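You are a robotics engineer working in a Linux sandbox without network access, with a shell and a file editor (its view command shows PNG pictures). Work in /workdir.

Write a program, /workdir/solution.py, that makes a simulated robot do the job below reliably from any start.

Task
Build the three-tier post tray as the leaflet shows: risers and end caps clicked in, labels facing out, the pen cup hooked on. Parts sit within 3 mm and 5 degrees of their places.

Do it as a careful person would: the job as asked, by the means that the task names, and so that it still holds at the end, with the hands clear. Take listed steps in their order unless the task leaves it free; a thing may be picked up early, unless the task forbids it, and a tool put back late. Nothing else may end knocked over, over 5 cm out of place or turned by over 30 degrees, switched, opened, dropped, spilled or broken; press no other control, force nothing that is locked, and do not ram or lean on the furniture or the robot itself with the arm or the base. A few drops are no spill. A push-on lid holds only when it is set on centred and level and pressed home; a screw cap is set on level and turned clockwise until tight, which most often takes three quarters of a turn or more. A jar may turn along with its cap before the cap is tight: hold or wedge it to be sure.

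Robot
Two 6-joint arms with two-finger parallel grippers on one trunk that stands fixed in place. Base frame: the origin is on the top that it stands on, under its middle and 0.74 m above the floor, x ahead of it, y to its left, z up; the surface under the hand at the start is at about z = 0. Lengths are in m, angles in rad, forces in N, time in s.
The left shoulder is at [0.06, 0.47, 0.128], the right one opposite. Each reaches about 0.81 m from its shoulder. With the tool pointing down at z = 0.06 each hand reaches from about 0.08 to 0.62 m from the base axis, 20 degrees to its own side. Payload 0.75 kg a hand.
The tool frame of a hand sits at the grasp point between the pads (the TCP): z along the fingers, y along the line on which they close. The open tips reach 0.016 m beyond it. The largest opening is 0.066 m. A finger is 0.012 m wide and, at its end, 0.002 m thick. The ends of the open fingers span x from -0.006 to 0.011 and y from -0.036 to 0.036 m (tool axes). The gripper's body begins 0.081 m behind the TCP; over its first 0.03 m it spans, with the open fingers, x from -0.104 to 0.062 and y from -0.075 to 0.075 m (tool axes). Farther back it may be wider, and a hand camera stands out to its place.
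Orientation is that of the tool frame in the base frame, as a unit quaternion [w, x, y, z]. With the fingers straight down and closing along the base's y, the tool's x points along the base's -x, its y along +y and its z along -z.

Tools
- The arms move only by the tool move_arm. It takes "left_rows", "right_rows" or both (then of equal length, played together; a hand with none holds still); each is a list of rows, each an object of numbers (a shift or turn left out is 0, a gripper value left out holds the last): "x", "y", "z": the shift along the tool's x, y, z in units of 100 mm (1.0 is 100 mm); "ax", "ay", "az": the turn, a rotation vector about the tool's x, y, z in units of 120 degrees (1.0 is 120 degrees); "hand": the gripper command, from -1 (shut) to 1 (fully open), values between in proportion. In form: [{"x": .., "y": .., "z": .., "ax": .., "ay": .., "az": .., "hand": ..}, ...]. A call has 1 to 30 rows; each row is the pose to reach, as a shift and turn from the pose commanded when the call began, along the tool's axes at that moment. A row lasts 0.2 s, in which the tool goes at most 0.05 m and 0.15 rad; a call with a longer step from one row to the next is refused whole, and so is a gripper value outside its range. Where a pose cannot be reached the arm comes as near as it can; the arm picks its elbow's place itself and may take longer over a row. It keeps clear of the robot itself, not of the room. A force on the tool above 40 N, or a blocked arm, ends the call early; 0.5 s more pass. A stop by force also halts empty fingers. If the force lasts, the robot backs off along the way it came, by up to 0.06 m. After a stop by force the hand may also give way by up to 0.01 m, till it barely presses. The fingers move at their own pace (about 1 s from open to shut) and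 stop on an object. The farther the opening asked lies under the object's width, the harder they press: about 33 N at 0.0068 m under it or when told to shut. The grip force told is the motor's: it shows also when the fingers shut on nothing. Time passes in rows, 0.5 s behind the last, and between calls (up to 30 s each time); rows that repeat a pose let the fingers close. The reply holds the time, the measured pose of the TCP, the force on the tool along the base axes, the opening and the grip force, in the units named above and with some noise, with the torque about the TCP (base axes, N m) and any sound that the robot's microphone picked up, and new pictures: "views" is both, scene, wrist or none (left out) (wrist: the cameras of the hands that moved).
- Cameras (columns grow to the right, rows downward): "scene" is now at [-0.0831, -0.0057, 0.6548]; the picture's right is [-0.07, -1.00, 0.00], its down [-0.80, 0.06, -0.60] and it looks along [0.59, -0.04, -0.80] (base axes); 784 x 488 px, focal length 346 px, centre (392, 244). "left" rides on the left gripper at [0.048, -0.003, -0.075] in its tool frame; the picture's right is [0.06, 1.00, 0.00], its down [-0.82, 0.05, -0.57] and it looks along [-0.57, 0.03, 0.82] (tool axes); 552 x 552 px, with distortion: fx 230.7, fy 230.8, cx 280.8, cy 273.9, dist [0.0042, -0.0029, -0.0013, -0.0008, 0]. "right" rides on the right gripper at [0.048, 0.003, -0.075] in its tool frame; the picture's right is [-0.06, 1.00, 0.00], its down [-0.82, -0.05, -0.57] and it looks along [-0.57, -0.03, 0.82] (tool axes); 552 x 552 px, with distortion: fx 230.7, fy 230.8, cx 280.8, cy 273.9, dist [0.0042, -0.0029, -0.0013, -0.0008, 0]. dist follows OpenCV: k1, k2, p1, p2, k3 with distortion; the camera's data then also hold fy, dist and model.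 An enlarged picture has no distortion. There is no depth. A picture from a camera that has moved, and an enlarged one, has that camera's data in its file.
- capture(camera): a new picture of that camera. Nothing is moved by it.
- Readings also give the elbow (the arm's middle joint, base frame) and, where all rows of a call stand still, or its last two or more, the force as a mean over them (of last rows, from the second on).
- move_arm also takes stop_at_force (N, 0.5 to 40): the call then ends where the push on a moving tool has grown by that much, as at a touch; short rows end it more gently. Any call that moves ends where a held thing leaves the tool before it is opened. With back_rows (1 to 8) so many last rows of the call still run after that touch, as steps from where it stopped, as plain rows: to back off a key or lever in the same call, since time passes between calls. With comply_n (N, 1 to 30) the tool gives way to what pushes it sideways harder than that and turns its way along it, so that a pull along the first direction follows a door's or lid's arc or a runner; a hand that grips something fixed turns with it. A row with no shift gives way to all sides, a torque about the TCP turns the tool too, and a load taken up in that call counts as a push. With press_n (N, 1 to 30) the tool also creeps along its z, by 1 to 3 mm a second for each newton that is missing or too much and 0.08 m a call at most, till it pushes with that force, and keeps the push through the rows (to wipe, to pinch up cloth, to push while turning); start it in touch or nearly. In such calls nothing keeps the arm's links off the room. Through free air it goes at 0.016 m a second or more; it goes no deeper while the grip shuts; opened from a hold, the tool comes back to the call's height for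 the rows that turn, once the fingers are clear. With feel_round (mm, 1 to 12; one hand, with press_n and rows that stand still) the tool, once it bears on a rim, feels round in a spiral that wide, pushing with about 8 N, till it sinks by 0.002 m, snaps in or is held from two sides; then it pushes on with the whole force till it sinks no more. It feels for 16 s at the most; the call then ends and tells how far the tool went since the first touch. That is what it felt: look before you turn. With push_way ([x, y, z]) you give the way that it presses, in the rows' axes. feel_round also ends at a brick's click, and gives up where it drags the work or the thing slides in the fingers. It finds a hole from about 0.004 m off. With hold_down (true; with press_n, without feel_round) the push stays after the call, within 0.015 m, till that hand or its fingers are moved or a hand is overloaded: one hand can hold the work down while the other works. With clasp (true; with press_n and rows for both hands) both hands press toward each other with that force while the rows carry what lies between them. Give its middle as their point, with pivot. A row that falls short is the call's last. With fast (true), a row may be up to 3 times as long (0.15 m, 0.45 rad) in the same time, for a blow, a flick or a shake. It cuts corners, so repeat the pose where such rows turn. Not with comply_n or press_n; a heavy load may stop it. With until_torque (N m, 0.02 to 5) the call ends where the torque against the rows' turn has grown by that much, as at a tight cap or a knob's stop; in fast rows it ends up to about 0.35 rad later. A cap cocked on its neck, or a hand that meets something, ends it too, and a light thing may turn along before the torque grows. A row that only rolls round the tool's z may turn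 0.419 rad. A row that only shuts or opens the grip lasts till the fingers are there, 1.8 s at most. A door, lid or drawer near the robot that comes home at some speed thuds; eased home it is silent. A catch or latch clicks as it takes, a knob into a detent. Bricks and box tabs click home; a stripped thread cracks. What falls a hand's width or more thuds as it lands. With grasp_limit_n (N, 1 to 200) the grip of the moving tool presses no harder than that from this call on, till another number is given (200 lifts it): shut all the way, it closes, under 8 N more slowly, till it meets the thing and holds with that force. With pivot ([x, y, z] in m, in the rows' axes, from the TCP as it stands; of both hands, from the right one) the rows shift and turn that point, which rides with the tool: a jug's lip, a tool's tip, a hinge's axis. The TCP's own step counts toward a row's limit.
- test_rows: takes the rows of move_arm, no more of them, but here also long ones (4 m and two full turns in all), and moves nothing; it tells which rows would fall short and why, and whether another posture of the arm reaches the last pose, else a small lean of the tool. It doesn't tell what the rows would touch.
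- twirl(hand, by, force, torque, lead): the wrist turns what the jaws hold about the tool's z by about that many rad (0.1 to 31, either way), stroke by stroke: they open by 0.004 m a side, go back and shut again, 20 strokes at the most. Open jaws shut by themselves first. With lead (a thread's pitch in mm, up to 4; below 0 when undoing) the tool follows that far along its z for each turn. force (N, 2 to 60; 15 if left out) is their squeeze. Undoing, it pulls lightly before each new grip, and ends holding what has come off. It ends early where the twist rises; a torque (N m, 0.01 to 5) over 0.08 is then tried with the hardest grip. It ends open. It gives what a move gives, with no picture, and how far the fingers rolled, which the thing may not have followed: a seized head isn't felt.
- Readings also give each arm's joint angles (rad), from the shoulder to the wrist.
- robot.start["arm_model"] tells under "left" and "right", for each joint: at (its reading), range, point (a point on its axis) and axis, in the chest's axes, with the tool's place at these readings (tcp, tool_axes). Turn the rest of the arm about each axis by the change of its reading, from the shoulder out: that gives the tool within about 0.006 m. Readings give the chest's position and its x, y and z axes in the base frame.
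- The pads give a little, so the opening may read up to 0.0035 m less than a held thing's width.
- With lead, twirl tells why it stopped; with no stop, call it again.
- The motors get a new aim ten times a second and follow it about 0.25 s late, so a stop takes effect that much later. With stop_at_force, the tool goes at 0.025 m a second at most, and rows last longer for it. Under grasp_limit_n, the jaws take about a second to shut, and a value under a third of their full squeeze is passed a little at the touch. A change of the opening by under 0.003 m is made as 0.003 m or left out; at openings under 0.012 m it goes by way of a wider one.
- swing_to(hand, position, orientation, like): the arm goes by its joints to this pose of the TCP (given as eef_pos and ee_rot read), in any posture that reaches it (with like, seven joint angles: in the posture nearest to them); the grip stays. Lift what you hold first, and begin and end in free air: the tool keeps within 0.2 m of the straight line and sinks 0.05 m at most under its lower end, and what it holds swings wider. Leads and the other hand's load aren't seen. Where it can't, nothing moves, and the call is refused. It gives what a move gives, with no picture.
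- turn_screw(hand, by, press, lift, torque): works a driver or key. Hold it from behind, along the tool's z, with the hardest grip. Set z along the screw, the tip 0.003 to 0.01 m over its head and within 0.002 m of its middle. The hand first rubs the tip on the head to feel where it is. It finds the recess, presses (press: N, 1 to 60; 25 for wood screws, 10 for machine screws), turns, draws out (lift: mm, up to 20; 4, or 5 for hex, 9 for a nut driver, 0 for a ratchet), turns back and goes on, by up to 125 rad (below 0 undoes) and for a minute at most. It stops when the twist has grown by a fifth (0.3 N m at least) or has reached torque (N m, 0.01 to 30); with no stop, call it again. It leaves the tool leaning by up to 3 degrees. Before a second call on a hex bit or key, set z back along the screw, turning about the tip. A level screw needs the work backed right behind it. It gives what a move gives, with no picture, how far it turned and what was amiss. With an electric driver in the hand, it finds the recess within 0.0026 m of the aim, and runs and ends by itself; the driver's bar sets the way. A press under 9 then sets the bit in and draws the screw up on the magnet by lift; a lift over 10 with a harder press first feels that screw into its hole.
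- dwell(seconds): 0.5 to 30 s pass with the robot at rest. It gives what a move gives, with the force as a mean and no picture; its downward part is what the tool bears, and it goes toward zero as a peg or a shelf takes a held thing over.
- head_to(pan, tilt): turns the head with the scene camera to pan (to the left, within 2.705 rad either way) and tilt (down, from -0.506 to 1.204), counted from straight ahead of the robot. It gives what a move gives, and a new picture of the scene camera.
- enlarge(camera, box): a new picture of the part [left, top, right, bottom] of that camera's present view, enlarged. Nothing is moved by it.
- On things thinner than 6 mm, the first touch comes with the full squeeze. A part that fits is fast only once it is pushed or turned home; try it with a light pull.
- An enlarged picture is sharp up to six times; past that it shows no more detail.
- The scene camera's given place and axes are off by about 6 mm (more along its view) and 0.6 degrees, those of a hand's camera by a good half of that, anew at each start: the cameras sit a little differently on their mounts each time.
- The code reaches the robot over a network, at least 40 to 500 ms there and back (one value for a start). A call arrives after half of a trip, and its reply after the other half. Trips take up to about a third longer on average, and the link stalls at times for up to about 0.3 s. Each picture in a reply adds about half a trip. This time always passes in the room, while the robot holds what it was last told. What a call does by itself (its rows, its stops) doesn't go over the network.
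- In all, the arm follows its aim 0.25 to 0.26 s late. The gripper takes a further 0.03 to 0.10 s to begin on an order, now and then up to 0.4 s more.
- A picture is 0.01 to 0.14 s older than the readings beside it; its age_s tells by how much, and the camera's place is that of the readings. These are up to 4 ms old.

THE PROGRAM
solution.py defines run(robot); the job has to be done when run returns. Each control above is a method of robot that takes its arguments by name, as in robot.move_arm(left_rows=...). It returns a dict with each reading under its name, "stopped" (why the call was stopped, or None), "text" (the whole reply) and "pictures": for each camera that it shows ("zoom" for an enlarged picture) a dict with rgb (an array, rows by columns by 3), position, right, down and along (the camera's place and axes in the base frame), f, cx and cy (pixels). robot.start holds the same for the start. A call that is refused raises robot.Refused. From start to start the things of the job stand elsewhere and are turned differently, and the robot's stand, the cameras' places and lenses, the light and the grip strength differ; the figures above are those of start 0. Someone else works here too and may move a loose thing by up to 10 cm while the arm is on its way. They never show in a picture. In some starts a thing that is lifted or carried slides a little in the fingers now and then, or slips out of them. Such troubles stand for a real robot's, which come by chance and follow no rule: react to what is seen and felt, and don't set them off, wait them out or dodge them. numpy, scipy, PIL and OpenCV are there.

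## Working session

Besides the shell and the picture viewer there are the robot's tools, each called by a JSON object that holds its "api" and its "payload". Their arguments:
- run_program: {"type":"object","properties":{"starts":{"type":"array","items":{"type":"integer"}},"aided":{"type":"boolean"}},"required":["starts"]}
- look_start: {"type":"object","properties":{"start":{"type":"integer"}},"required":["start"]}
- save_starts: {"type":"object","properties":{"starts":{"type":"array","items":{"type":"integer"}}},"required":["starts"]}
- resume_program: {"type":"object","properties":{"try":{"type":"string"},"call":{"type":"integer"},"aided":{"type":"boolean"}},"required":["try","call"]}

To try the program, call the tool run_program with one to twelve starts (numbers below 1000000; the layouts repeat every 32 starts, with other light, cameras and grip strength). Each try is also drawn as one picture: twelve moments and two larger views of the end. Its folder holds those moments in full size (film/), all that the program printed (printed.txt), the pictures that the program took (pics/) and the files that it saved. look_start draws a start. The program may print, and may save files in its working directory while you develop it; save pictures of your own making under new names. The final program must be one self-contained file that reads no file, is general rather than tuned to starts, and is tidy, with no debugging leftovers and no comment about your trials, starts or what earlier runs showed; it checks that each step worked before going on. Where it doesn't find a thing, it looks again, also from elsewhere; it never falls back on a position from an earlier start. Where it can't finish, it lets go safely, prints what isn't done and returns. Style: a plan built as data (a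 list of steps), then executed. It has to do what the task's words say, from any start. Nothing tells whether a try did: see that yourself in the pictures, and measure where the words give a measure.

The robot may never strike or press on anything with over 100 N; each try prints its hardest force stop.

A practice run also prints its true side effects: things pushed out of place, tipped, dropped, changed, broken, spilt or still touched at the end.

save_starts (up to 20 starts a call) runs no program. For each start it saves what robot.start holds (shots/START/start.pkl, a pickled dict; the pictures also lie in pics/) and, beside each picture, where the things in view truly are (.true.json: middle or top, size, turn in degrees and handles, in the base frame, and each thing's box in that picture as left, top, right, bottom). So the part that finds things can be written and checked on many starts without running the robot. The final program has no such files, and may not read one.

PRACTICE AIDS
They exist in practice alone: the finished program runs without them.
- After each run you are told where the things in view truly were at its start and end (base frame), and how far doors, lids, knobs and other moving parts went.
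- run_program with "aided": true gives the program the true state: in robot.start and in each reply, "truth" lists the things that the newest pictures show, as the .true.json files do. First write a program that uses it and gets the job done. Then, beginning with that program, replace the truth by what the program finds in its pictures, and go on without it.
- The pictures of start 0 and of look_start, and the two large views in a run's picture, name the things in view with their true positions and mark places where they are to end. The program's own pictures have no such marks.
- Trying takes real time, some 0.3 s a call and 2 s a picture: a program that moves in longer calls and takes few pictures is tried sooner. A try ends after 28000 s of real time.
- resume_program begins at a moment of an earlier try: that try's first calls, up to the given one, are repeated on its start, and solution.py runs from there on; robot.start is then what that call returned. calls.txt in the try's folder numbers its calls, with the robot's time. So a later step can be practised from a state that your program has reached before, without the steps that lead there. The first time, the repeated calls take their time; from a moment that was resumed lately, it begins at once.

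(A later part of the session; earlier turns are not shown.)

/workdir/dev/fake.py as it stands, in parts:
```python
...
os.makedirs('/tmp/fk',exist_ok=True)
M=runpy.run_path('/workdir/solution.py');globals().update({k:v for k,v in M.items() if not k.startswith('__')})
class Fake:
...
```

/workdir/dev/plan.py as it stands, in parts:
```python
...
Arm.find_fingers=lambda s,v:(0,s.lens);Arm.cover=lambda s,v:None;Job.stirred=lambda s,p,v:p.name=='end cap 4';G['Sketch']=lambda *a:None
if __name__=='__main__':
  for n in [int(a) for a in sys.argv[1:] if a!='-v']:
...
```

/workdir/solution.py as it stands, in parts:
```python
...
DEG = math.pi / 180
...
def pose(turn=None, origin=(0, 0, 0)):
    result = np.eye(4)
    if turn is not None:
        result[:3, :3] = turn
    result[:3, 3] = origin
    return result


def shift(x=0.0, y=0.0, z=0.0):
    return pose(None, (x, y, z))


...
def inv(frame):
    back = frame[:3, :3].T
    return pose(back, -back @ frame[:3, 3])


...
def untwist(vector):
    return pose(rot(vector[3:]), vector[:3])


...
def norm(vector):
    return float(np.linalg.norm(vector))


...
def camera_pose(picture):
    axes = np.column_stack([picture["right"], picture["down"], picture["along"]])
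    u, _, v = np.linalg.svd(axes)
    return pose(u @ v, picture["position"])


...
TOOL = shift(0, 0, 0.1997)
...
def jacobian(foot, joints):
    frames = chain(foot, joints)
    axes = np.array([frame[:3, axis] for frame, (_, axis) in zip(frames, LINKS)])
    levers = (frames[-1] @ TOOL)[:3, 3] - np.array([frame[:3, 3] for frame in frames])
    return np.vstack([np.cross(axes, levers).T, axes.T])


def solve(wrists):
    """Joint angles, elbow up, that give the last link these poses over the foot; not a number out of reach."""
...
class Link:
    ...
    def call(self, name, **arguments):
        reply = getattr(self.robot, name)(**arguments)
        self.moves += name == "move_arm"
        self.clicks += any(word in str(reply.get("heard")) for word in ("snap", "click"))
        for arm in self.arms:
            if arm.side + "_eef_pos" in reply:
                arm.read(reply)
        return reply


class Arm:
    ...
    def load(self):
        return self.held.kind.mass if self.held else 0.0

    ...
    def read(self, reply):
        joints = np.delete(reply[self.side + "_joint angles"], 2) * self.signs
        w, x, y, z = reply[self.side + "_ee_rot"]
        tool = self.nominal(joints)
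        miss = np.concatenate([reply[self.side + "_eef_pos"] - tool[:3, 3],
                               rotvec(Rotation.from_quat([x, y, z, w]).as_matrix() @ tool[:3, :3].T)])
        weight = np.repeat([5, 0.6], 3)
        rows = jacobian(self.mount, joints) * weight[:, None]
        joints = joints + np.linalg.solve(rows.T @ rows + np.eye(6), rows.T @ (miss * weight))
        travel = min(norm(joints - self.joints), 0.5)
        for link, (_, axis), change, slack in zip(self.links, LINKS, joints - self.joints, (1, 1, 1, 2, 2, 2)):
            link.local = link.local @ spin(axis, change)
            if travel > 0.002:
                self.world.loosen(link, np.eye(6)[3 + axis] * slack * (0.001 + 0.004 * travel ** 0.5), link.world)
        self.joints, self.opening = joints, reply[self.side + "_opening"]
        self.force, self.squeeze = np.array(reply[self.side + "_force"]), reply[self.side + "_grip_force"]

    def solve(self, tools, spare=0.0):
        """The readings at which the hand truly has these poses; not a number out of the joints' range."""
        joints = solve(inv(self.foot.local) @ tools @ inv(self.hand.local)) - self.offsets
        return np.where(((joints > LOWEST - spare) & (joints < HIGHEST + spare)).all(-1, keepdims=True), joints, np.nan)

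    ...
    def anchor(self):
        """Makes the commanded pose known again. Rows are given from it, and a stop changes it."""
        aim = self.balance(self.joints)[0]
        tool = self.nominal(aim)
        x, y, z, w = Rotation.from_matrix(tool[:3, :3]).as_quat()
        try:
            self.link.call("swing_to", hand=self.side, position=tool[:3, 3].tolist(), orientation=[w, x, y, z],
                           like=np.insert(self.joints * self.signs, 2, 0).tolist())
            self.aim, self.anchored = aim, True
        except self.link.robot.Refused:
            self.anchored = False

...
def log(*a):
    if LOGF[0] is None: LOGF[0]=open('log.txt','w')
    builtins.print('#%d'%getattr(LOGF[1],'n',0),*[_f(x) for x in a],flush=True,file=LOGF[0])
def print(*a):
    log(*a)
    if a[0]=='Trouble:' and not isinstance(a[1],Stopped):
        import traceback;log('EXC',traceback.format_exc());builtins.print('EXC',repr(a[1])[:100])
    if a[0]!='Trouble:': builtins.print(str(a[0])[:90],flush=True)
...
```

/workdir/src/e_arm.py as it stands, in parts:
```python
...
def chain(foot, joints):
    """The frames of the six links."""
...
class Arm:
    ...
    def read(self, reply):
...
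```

View /workdir/runs/018_start35/film.png

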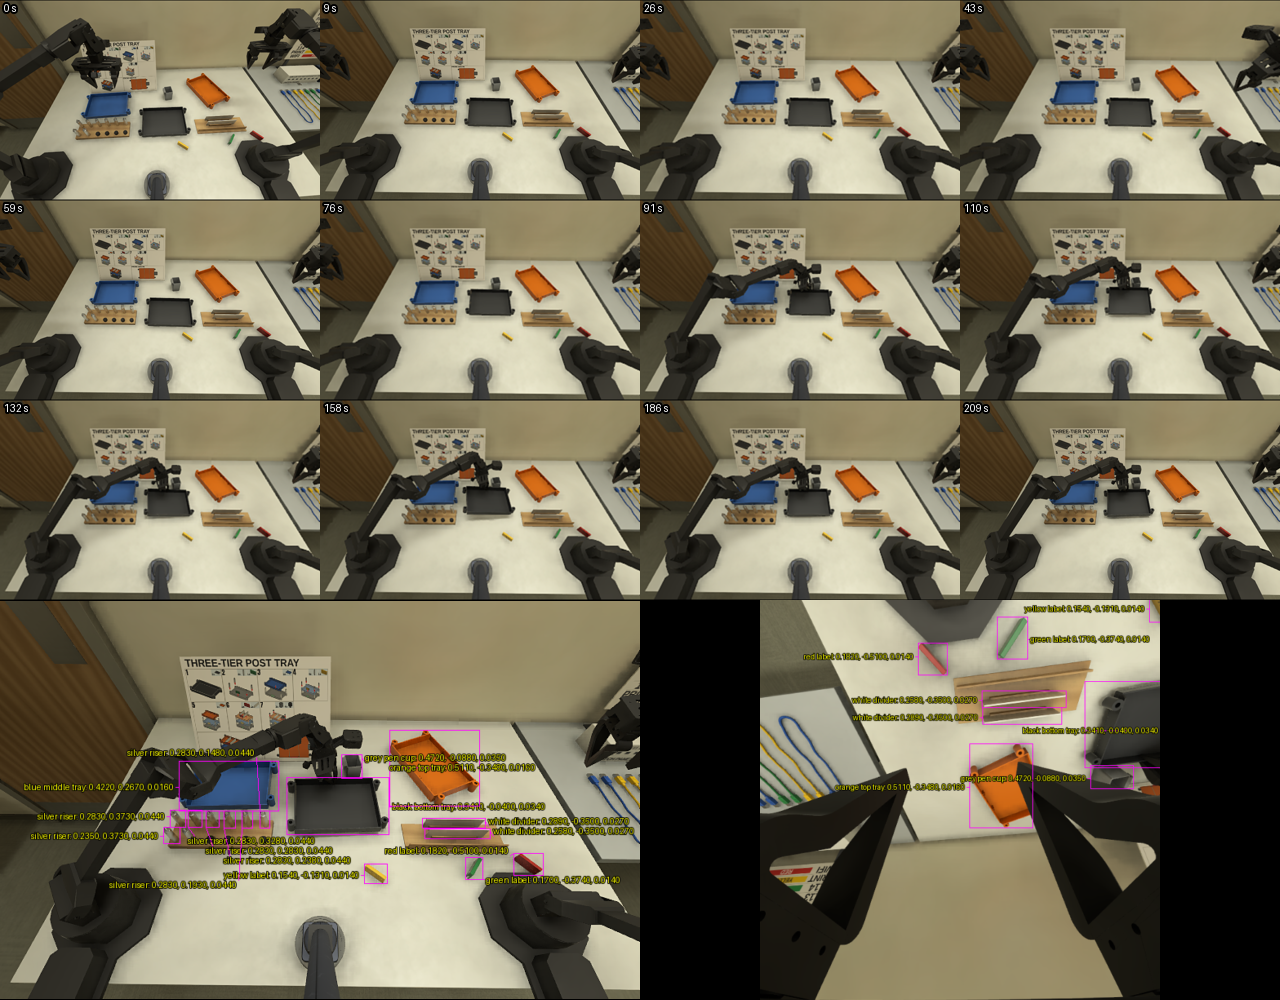

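```bash
cd /workdir && cat > dev/t25.py <<'EOF'
"""joint readings and torques of calls: run first last"""
import sys,runpy,pickle
M=runpy.run_path('/workdir/solution.py');globals().update({k:v for k,v in M.items() if not k.startswith('__')})
import builtins
def go(run,a,b,show=True):
    L=pickle.load(open(f'/workdir/runs/{run}/log.pkl','rb'));C={};out=[]
    for i,(n,k,d) in enumerate(L):
        for h,g in(('left',-1),('right',1)):
            F=shift(.06,-g*.47,.1282);sg=np.array([g,1,1,g,1,g])
            if h+'_eef_pos' not in d: continue
            w,x,y,z=d[h+'_ee_rot'];Tm=pose(Rotation.from_quat([x,y,z,w]).as_matrix(),d[h+'_eef_pos'])
            if n=='swing_to' and k['hand']==h:
                w,x,y,z=k['orientation'];C[h]=pose(Rotation.from_quat([x,y,z,w]).as_matrix(),k['position'])
            elif n=='move_arm' and h+'_rows' in k and h in C:
                r=k[h+'_rows'][-1];C[h]=C[h]@untwist(np.array([r[a] for a in('x','y','z','ax','ay','az')])*np.repeat([.1,120*DEG],3))
            else: continue
            q=np.delete(d[h+'_joint angles'],2)*sg;aim=solve(inv(F)@C[h]@inv(TOOL));tau=jacobian(F,q).T@np.r_[d[h+'_force'],d[h+'_moment']]
            out.append((i+1,h,n,q,aim-q,tau,np.array(d[h+'_force']),bool(d.get('stopped'))))
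            if a<=i+1<=b and show: builtins.print(i+1,h[0],n[:4],q[:3].round(3).tolist(),'aim-q',((aim-q)[:5]*1e3).round().tolist(),'tau',tau[:5].round(1).tolist(),'F',round(norm(d[h+'_force'])),'STOP'*bool(d.get('stopped')))
            if d.get('stopped'): C[h]=Tm
    return out
if __name__=='__main__': go(sys.argv[1],int(sys.argv[2]),int(sys.argv[3]))
EOF
python3 dev/t25.py 018_start35 57 90;echo; python3 dev/t25.py 018_start38 50 66; echo;python3 dev/t25.py 018_start44 56 70
```

```text
57 l move [-0.86, 0.888, 0.796] aim-q [4.0, -11.0, -22.0, -10.0, 1.0] tau [-0.6, 1.1, 3.0, 0.2, 2.6] F 14 
59 l move [-0.85, 0.89, 0.841] aim-q [4.0, -12.0, 3.0, -4.0, -5.0] tau [-0.1, -1.3, -1.0, -0.2, -0.3] F 2 
60 l move [-0.852, 0.888, 0.853] aim-q [-4.0, -41.0, -7.0, -4.0, 2.0] tau [0.8, 0.6, -1.5, 0.1, -1.8] F 11 
61 l move [-0.86, 0.89, 0.836] aim-q [-1.0, -11.0, -16.0, -9.0, -2.0] tau [-0.8, 0.7, 2.5, 0.1, 2.1] F 12 
63 l move [-0.86, 0.904, 0.876] aim-q [2.0, -6.0, -11.0, -3.0, 6.0] tau [0.5, -1.6, -1.1, 0.0, -0.3] F 3 
65 l move [-0.859, 0.909, 0.876] aim-q [1.0, -11.0, -11.0, -7.0, -0.0] tau [-0.9, -0.0, 1.5, -0.0, 1.5] F 9 
66 l move [-0.857, 0.908, 0.768] aim-q [-0.0, -108.0, -32.0, -12.0, -4.0] tau [1.0, 8.3, 1.2, 1.2, -3.2] F 25 
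69 l move [-0.862, 0.913, 0.787] aim-q [-295.0, -807.0, 1143.0, 738.0, -495.0] tau [-1.4, 5.8, 6.0, 1.0, 3.2] F 18 STOP
70 l swin [-0.862, 0.913, 0.787] aim-q [1.0, -43.0, -22.0, -26.0, 5.0] tau [1.0, 2.1, -1.1, 0.8, -2.4] F 14 
71 l move [-0.862, 0.911, 0.733] aim-q [1.0, -78.0, -37.0, -16.0, 0.0] tau [0.9, 7.5, 2.7, 1.4, -1.3] F 16 
72 l move [-0.852, 0.911, 0.763] aim-q [7.0, -109.0, -4.0, -40.0, -6.0] tau [0.3, 2.5, 0.9, 0.6, -0.5] F 5 STOP
73 l swin [-0.852, 0.915, 0.761] aim-q [2.0, -46.0, -19.0, -28.0, -9.0] tau [-0.7, 6.1, 5.0, 1.2, 2.1] F 14 
74 l move [-0.852, 0.913, 0.707] aim-q [2.0, -77.0, -41.0, -12.0, 8.0] tau [1.1, 6.7, 0.8, 1.2, -3.0] F 22 
75 l move [-0.859, 0.915, 0.75] aim-q [-299.0, -809.0, 1180.0, 727.0, -569.0] tau [-0.5, 5.3, 5.2, 1.1, 2.7] F 16 STOP
76 l swin [-0.859, 0.915, 0.749] aim-q [1.0, -42.0, -21.0, -19.0, -7.0] tau [-0.3, 6.3, 5.3, 1.3, 2.2] F 15 
77 l move [-0.859, 0.913, 0.679] aim-q [1.0, -72.0, -29.0, -17.0, 0.0] tau [0.0, 6.9, 3.0, 1.1, -0.6] F 13 
78 l move [-0.866, 0.918, 0.726] aim-q [-291.0, -812.0, 1204.0, 694.0, -633.0] tau [-0.6, 5.3, 5.2, 1.1, 2.7] F 16 STOP
79 l swin [-0.866, 0.918, 0.737] aim-q [1.0, -42.0, -31.0, -26.0, 3.0] tau [-1.4, 6.4, 4.8, 0.9, 1.7] F 13 
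80 l move [-0.866, 0.918, 0.667] aim-q [1.0, -54.0, -46.0, -17.0, 12.0] tau [-0.1, 6.9, 3.4, 1.2, -0.2] F 12 
81 l move [-0.852, 0.918, 0.773] aim-q [7.0, -116.0, -14.0, -49.0, -25.0] tau [-1.4, 5.8, 5.1, 0.8, 2.2] F 14 STOP
82 l swin [-0.852, 0.92, 0.77] aim-q [1.0, -44.0, -18.0, -26.0, -2.0] tau [0.1, 4.4, 2.2, 1.0, -0.1] F 8 
83 l move [-0.852, 0.92, 0.705] aim-q [1.0, -79.0, -24.0, -16.0, -5.0] tau [0.2, 7.0, 2.7, 1.1, -1.1] F 14 
84 l move [-0.859, 0.927, 0.752] aim-q [-299.0, -821.0, 1178.0, 722.0, -595.0] tau [-1.2, 4.4, 4.0, 0.8, 1.9] F 12 STOP
85 l swin [-0.857, 0.927, 0.759] aim-q [-0.0, -43.0, -29.0, -26.0, 1.0] tau [-0.9, 6.0, 4.6, 1.0, 1.6] F 13 
86 l move [-0.857, 0.923, 0.672] aim-q [-1.0, -73.0, -16.0, -17.0, -9.0] tau [0.9, 6.0, 2.3, 1.3, -1.0] F 12 
87 l move [-0.871, 0.923, 0.721] aim-q [-286.0, -838.0, 1188.0, 660.0, -629.0] tau [-0.8, 4.5, 4.3, 0.9, 2.2] F 13 STOP
88 l swin [-0.867, 0.923, 0.719] aim-q [-3.0, -41.0, -19.0, -22.0, -2.0] tau [-0.0, 4.5, 2.2, 1.0, -0.3] F 8 
89 l move [-0.867, 0.92, 0.635] aim-q [-3.0, -51.0, -20.0, -15.0, -10.0] tau [0.0, 5.9, 3.7, 1.1, 0.8] F 11 
90 l move [-0.852, 0.92, 0.766] aim-q [7.0, -118.0, -7.0, -45.0, -38.0] tau [-0.6, 4.6, 4.1, 0.9, 1.8] F 12 STOP

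50 l move [-1.215, 0.353, 1.752] aim-q [-10.0, -7.0, -5.0, 6.0, 5.0] tau [0.4, -0.6, -0.4, 0.2, 0.0] F 2 
51 l move [-1.223, 0.349, 1.747] aim-q [-10.0, -30.0, -16.0, 6.0, 2.0] tau [0.4, 1.1, 0.7, 0.1, -0.0] F 3 
53 l move [-1.229, 0.379, 1.763] aim-q [-5.0, -8.0, 3.0, 3.0, -7.0] tau [0.3, -0.8, -0.5, 0.1, 0.0] F 2 
55 l move [-1.229, 0.379, 1.765] aim-q [-5.0, -8.0, 1.0, -2.0, -2.0] tau [0.6, -1.9, -1.2, 0.2, -0.0] F 5 
56 l move [-1.23, 0.288, 1.693] aim-q [-1.0, -42.0, -32.0, 10.0, 0.0] tau [-0.2, 5.1, 3.1, -0.7, 0.1] F 12 
59 l move [-0.962, 0.286, 1.745] aim-q [1.0, -12.0, -12.0, -13.0, -3.0] tau [0.4, 2.3, 1.7, 0.7, 0.5] F 5 
60 l move [-0.962, 0.316, 1.763] aim-q [-0.0, -15.0, -12.0, -8.0, -5.0] tau [-0.0, 2.1, 1.5, 0.6, 0.4] F 4 
63 l move [-0.956, 0.354, 1.778] aim-q [8.0, -18.0, -8.0, -21.0, -10.0] tau [-0.4, 2.0, 1.1, 0.4, 0.2] F 4 
64 l move [-0.951, 0.37, 1.785] aim-q [6.0, -16.0, -2.0, -13.0, -15.0] tau [-0.3, -0.9, -0.5, 0.4, 0.1] F 3 
65 l move [-0.949, 0.37, 1.785] aim-q [4.0, -16.0, -2.0, 3.0, -5.0] tau [-0.6, -0.1, -0.6, -0.3, -0.3] F 3 
66 l move [-0.956, 0.311, 1.74] aim-q [-3.0, -28.0, -16.0, 2.0, -0.0] tau [0.3, 1.4, 0.6, 0.2, -0.2] F 4 

56 l move [-0.941, 0.672, 1.241] aim-q [6.0, -9.0, -6.0, -4.0, 3.0] tau [0.1, -1.3, -1.0, 0.0, -0.2] F 3 
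57 l move [-0.939, 0.677, 1.227] aim-q [6.0, -12.0, -11.0, -3.0, -4.0] tau [-0.5, 0.8, 2.6, -0.1, 1.7] F 9 
59 l move [-0.939, 0.679, 1.225] aim-q [6.0, -14.0, -9.0, -1.0, 1.0] tau [-0.1, -0.4, 0.5, -0.0, 0.6] F 3 
60 l move [-0.935, 0.618, 1.143] aim-q [-4.0, -52.0, -32.0, -9.0, 10.0] tau [0.1, 5.6, 2.6, 0.5, -0.7] F 12 
63 l move [-0.916, 0.312, 1.775] aim-q [5.0, -45.0, -11.0, -16.0, -6.0] tau [0.3, 3.8, 0.2, 0.7, -1.2] F 13 
66 l move [-0.915, 0.344, 1.775] aim-q [6.0, -10.0, -34.0, -11.0, 2.0] tau [-0.1, 3.0, 3.5, 0.6, 1.4] F 7 
67 l move [-0.915, 0.368, 1.777] aim-q [2.0, -12.0, -4.0, -9.0, -13.0] tau [-0.5, -0.3, 0.7, 0.3, 0.7] F 4 
68 l move [-0.915, 0.368, 1.777] aim-q [2.0, -12.0, -4.0, 0.0, -12.0] tau [-0.3, -0.0, 0.7, -0.1, 0.5] F 3 
69 l move [-0.916, 0.311, 1.733] aim-q [-6.0, -29.0, -15.0, 3.0, -2.0] tau [0.1, 1.4, 0.8, 0.1, -0.1] F 3 
```

```bash
cd /workdir && cat > /tmp/s.py <<'EOF'
import sys,runpy,glob,re,os
M=runpy.run_path('/workdir/dev/t25.py');globals().update({k:v for k,v in M.items() if not k.startswith('__')})
for r in sorted(glob.glob('/workdir/runs/01[0-8]_*')):
    if not os.path.exists(r+'/log.txt') or not os.path.exists(r+'/log.pkl'): continue
    t=open(r+'/log.txt').read().split('\n');on=False;calls=[]
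    for l in t:
        if '== ' in l: on='lay black' in l
        if on and ' grip ' in l: calls.append(int(l.split()[0][1:])+1)
    if not calls: continue
    o=go(os.path.basename(r),0,0,False)
    for c in calls[:2]:
        for k,e in enumerate(o):
            if e[0]==c:
                q=e[3];T=chain(np.eye(4),q)[-1]@TOOL
                builtins.print(os.path.basename(r),c,e[1],'r %.3f'%np.hypot(*T[:2,3]),'q1 %.3f moved %.3f'%(q[1],q[1]-o[k-1][3][1]),'q2 %.2f'%q[2],'aim-q',round(e[4][1]*1e3),'tau',e[5][1].round(1),'next',o[k+1][3][1].round(2),o[k+1][7])
EOF
python3 /tmp/s.py
```

```text
015_start0 50 left r 0.438 q1 0.433 moved -0.035 q2 1.56 aim-q -50 tau 4.7 next 0.79 True
015_start1 68 left r 0.489 q1 0.555 moved -0.028 q2 1.34 aim-q -52 tau 5.3 next 0.27 False
015_start12 50 left r 0.520 q1 0.644 moved -0.023 q2 1.19 aim-q -50 tau 4.6 next 0.3 False
015_start14 47 right r 0.450 q1 0.443 moved -0.037 q2 1.56 aim-q -46 tau 4.5 next 0.32 False
015_start15 49 left r 0.561 q1 0.726 moved -0.023 q2 1.05 aim-q -55 tau 5.1 next 0.22 False
015_start16 73 right r 0.463 q1 0.471 moved -0.032 q2 1.50 aim-q -51 tau 4.8 next 0.27 True
015_start16 96 left r 0.499 q1 0.597 moved 0.000 q2 1.34 aim-q -49 tau 4.3 next 0.43 False
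015_start18 51 left r 0.436 q1 0.422 moved -0.035 q2 1.58 aim-q -48 tau 4.5 next 0.8 False
015_start2 47 left r 0.508 q1 0.602 moved -0.025 q2 1.27 aim-q -51 tau 4.7 next 0.36 False
015_start3 48 right r 0.440 q1 0.426 moved -0.035 q2 1.58 aim-q -46 tau 4.6 next 0.3 False
015_start4 55 left r 0.451 q1 0.429 moved -0.035 q2 1.55 aim-q -47 tau 5.2 next 0.32 False
015_start6 47 left r 0.420 q1 0.337 moved -0.040 q2 1.72 aim-q -44 tau 4.3 next 0.34 False
015_start9 69 left r 0.535 q1 0.735 moved -0.003 q2 1.03 aim-q -59 tau 5.5 next 0.34 False
018_start33 79 left r 0.490 q1 0.531 moved -0.069 q2 1.30 aim-q -48 tau 5.1 next 0.26 False
018_start35 66 left r 0.640 q1 0.908 moved -0.001 q2 0.77 aim-q -108 tau 8.3 next 0.91 True
018_start38 56 left r 0.426 q1 0.288 moved -0.091 q2 1.69 aim-q -42 tau 5.1 next 0.29 False
018_start44 60 left r 0.524 q1 0.618 moved -0.061 q2 1.14 aim-q -52 tau 5.6 next 0.31 False
```

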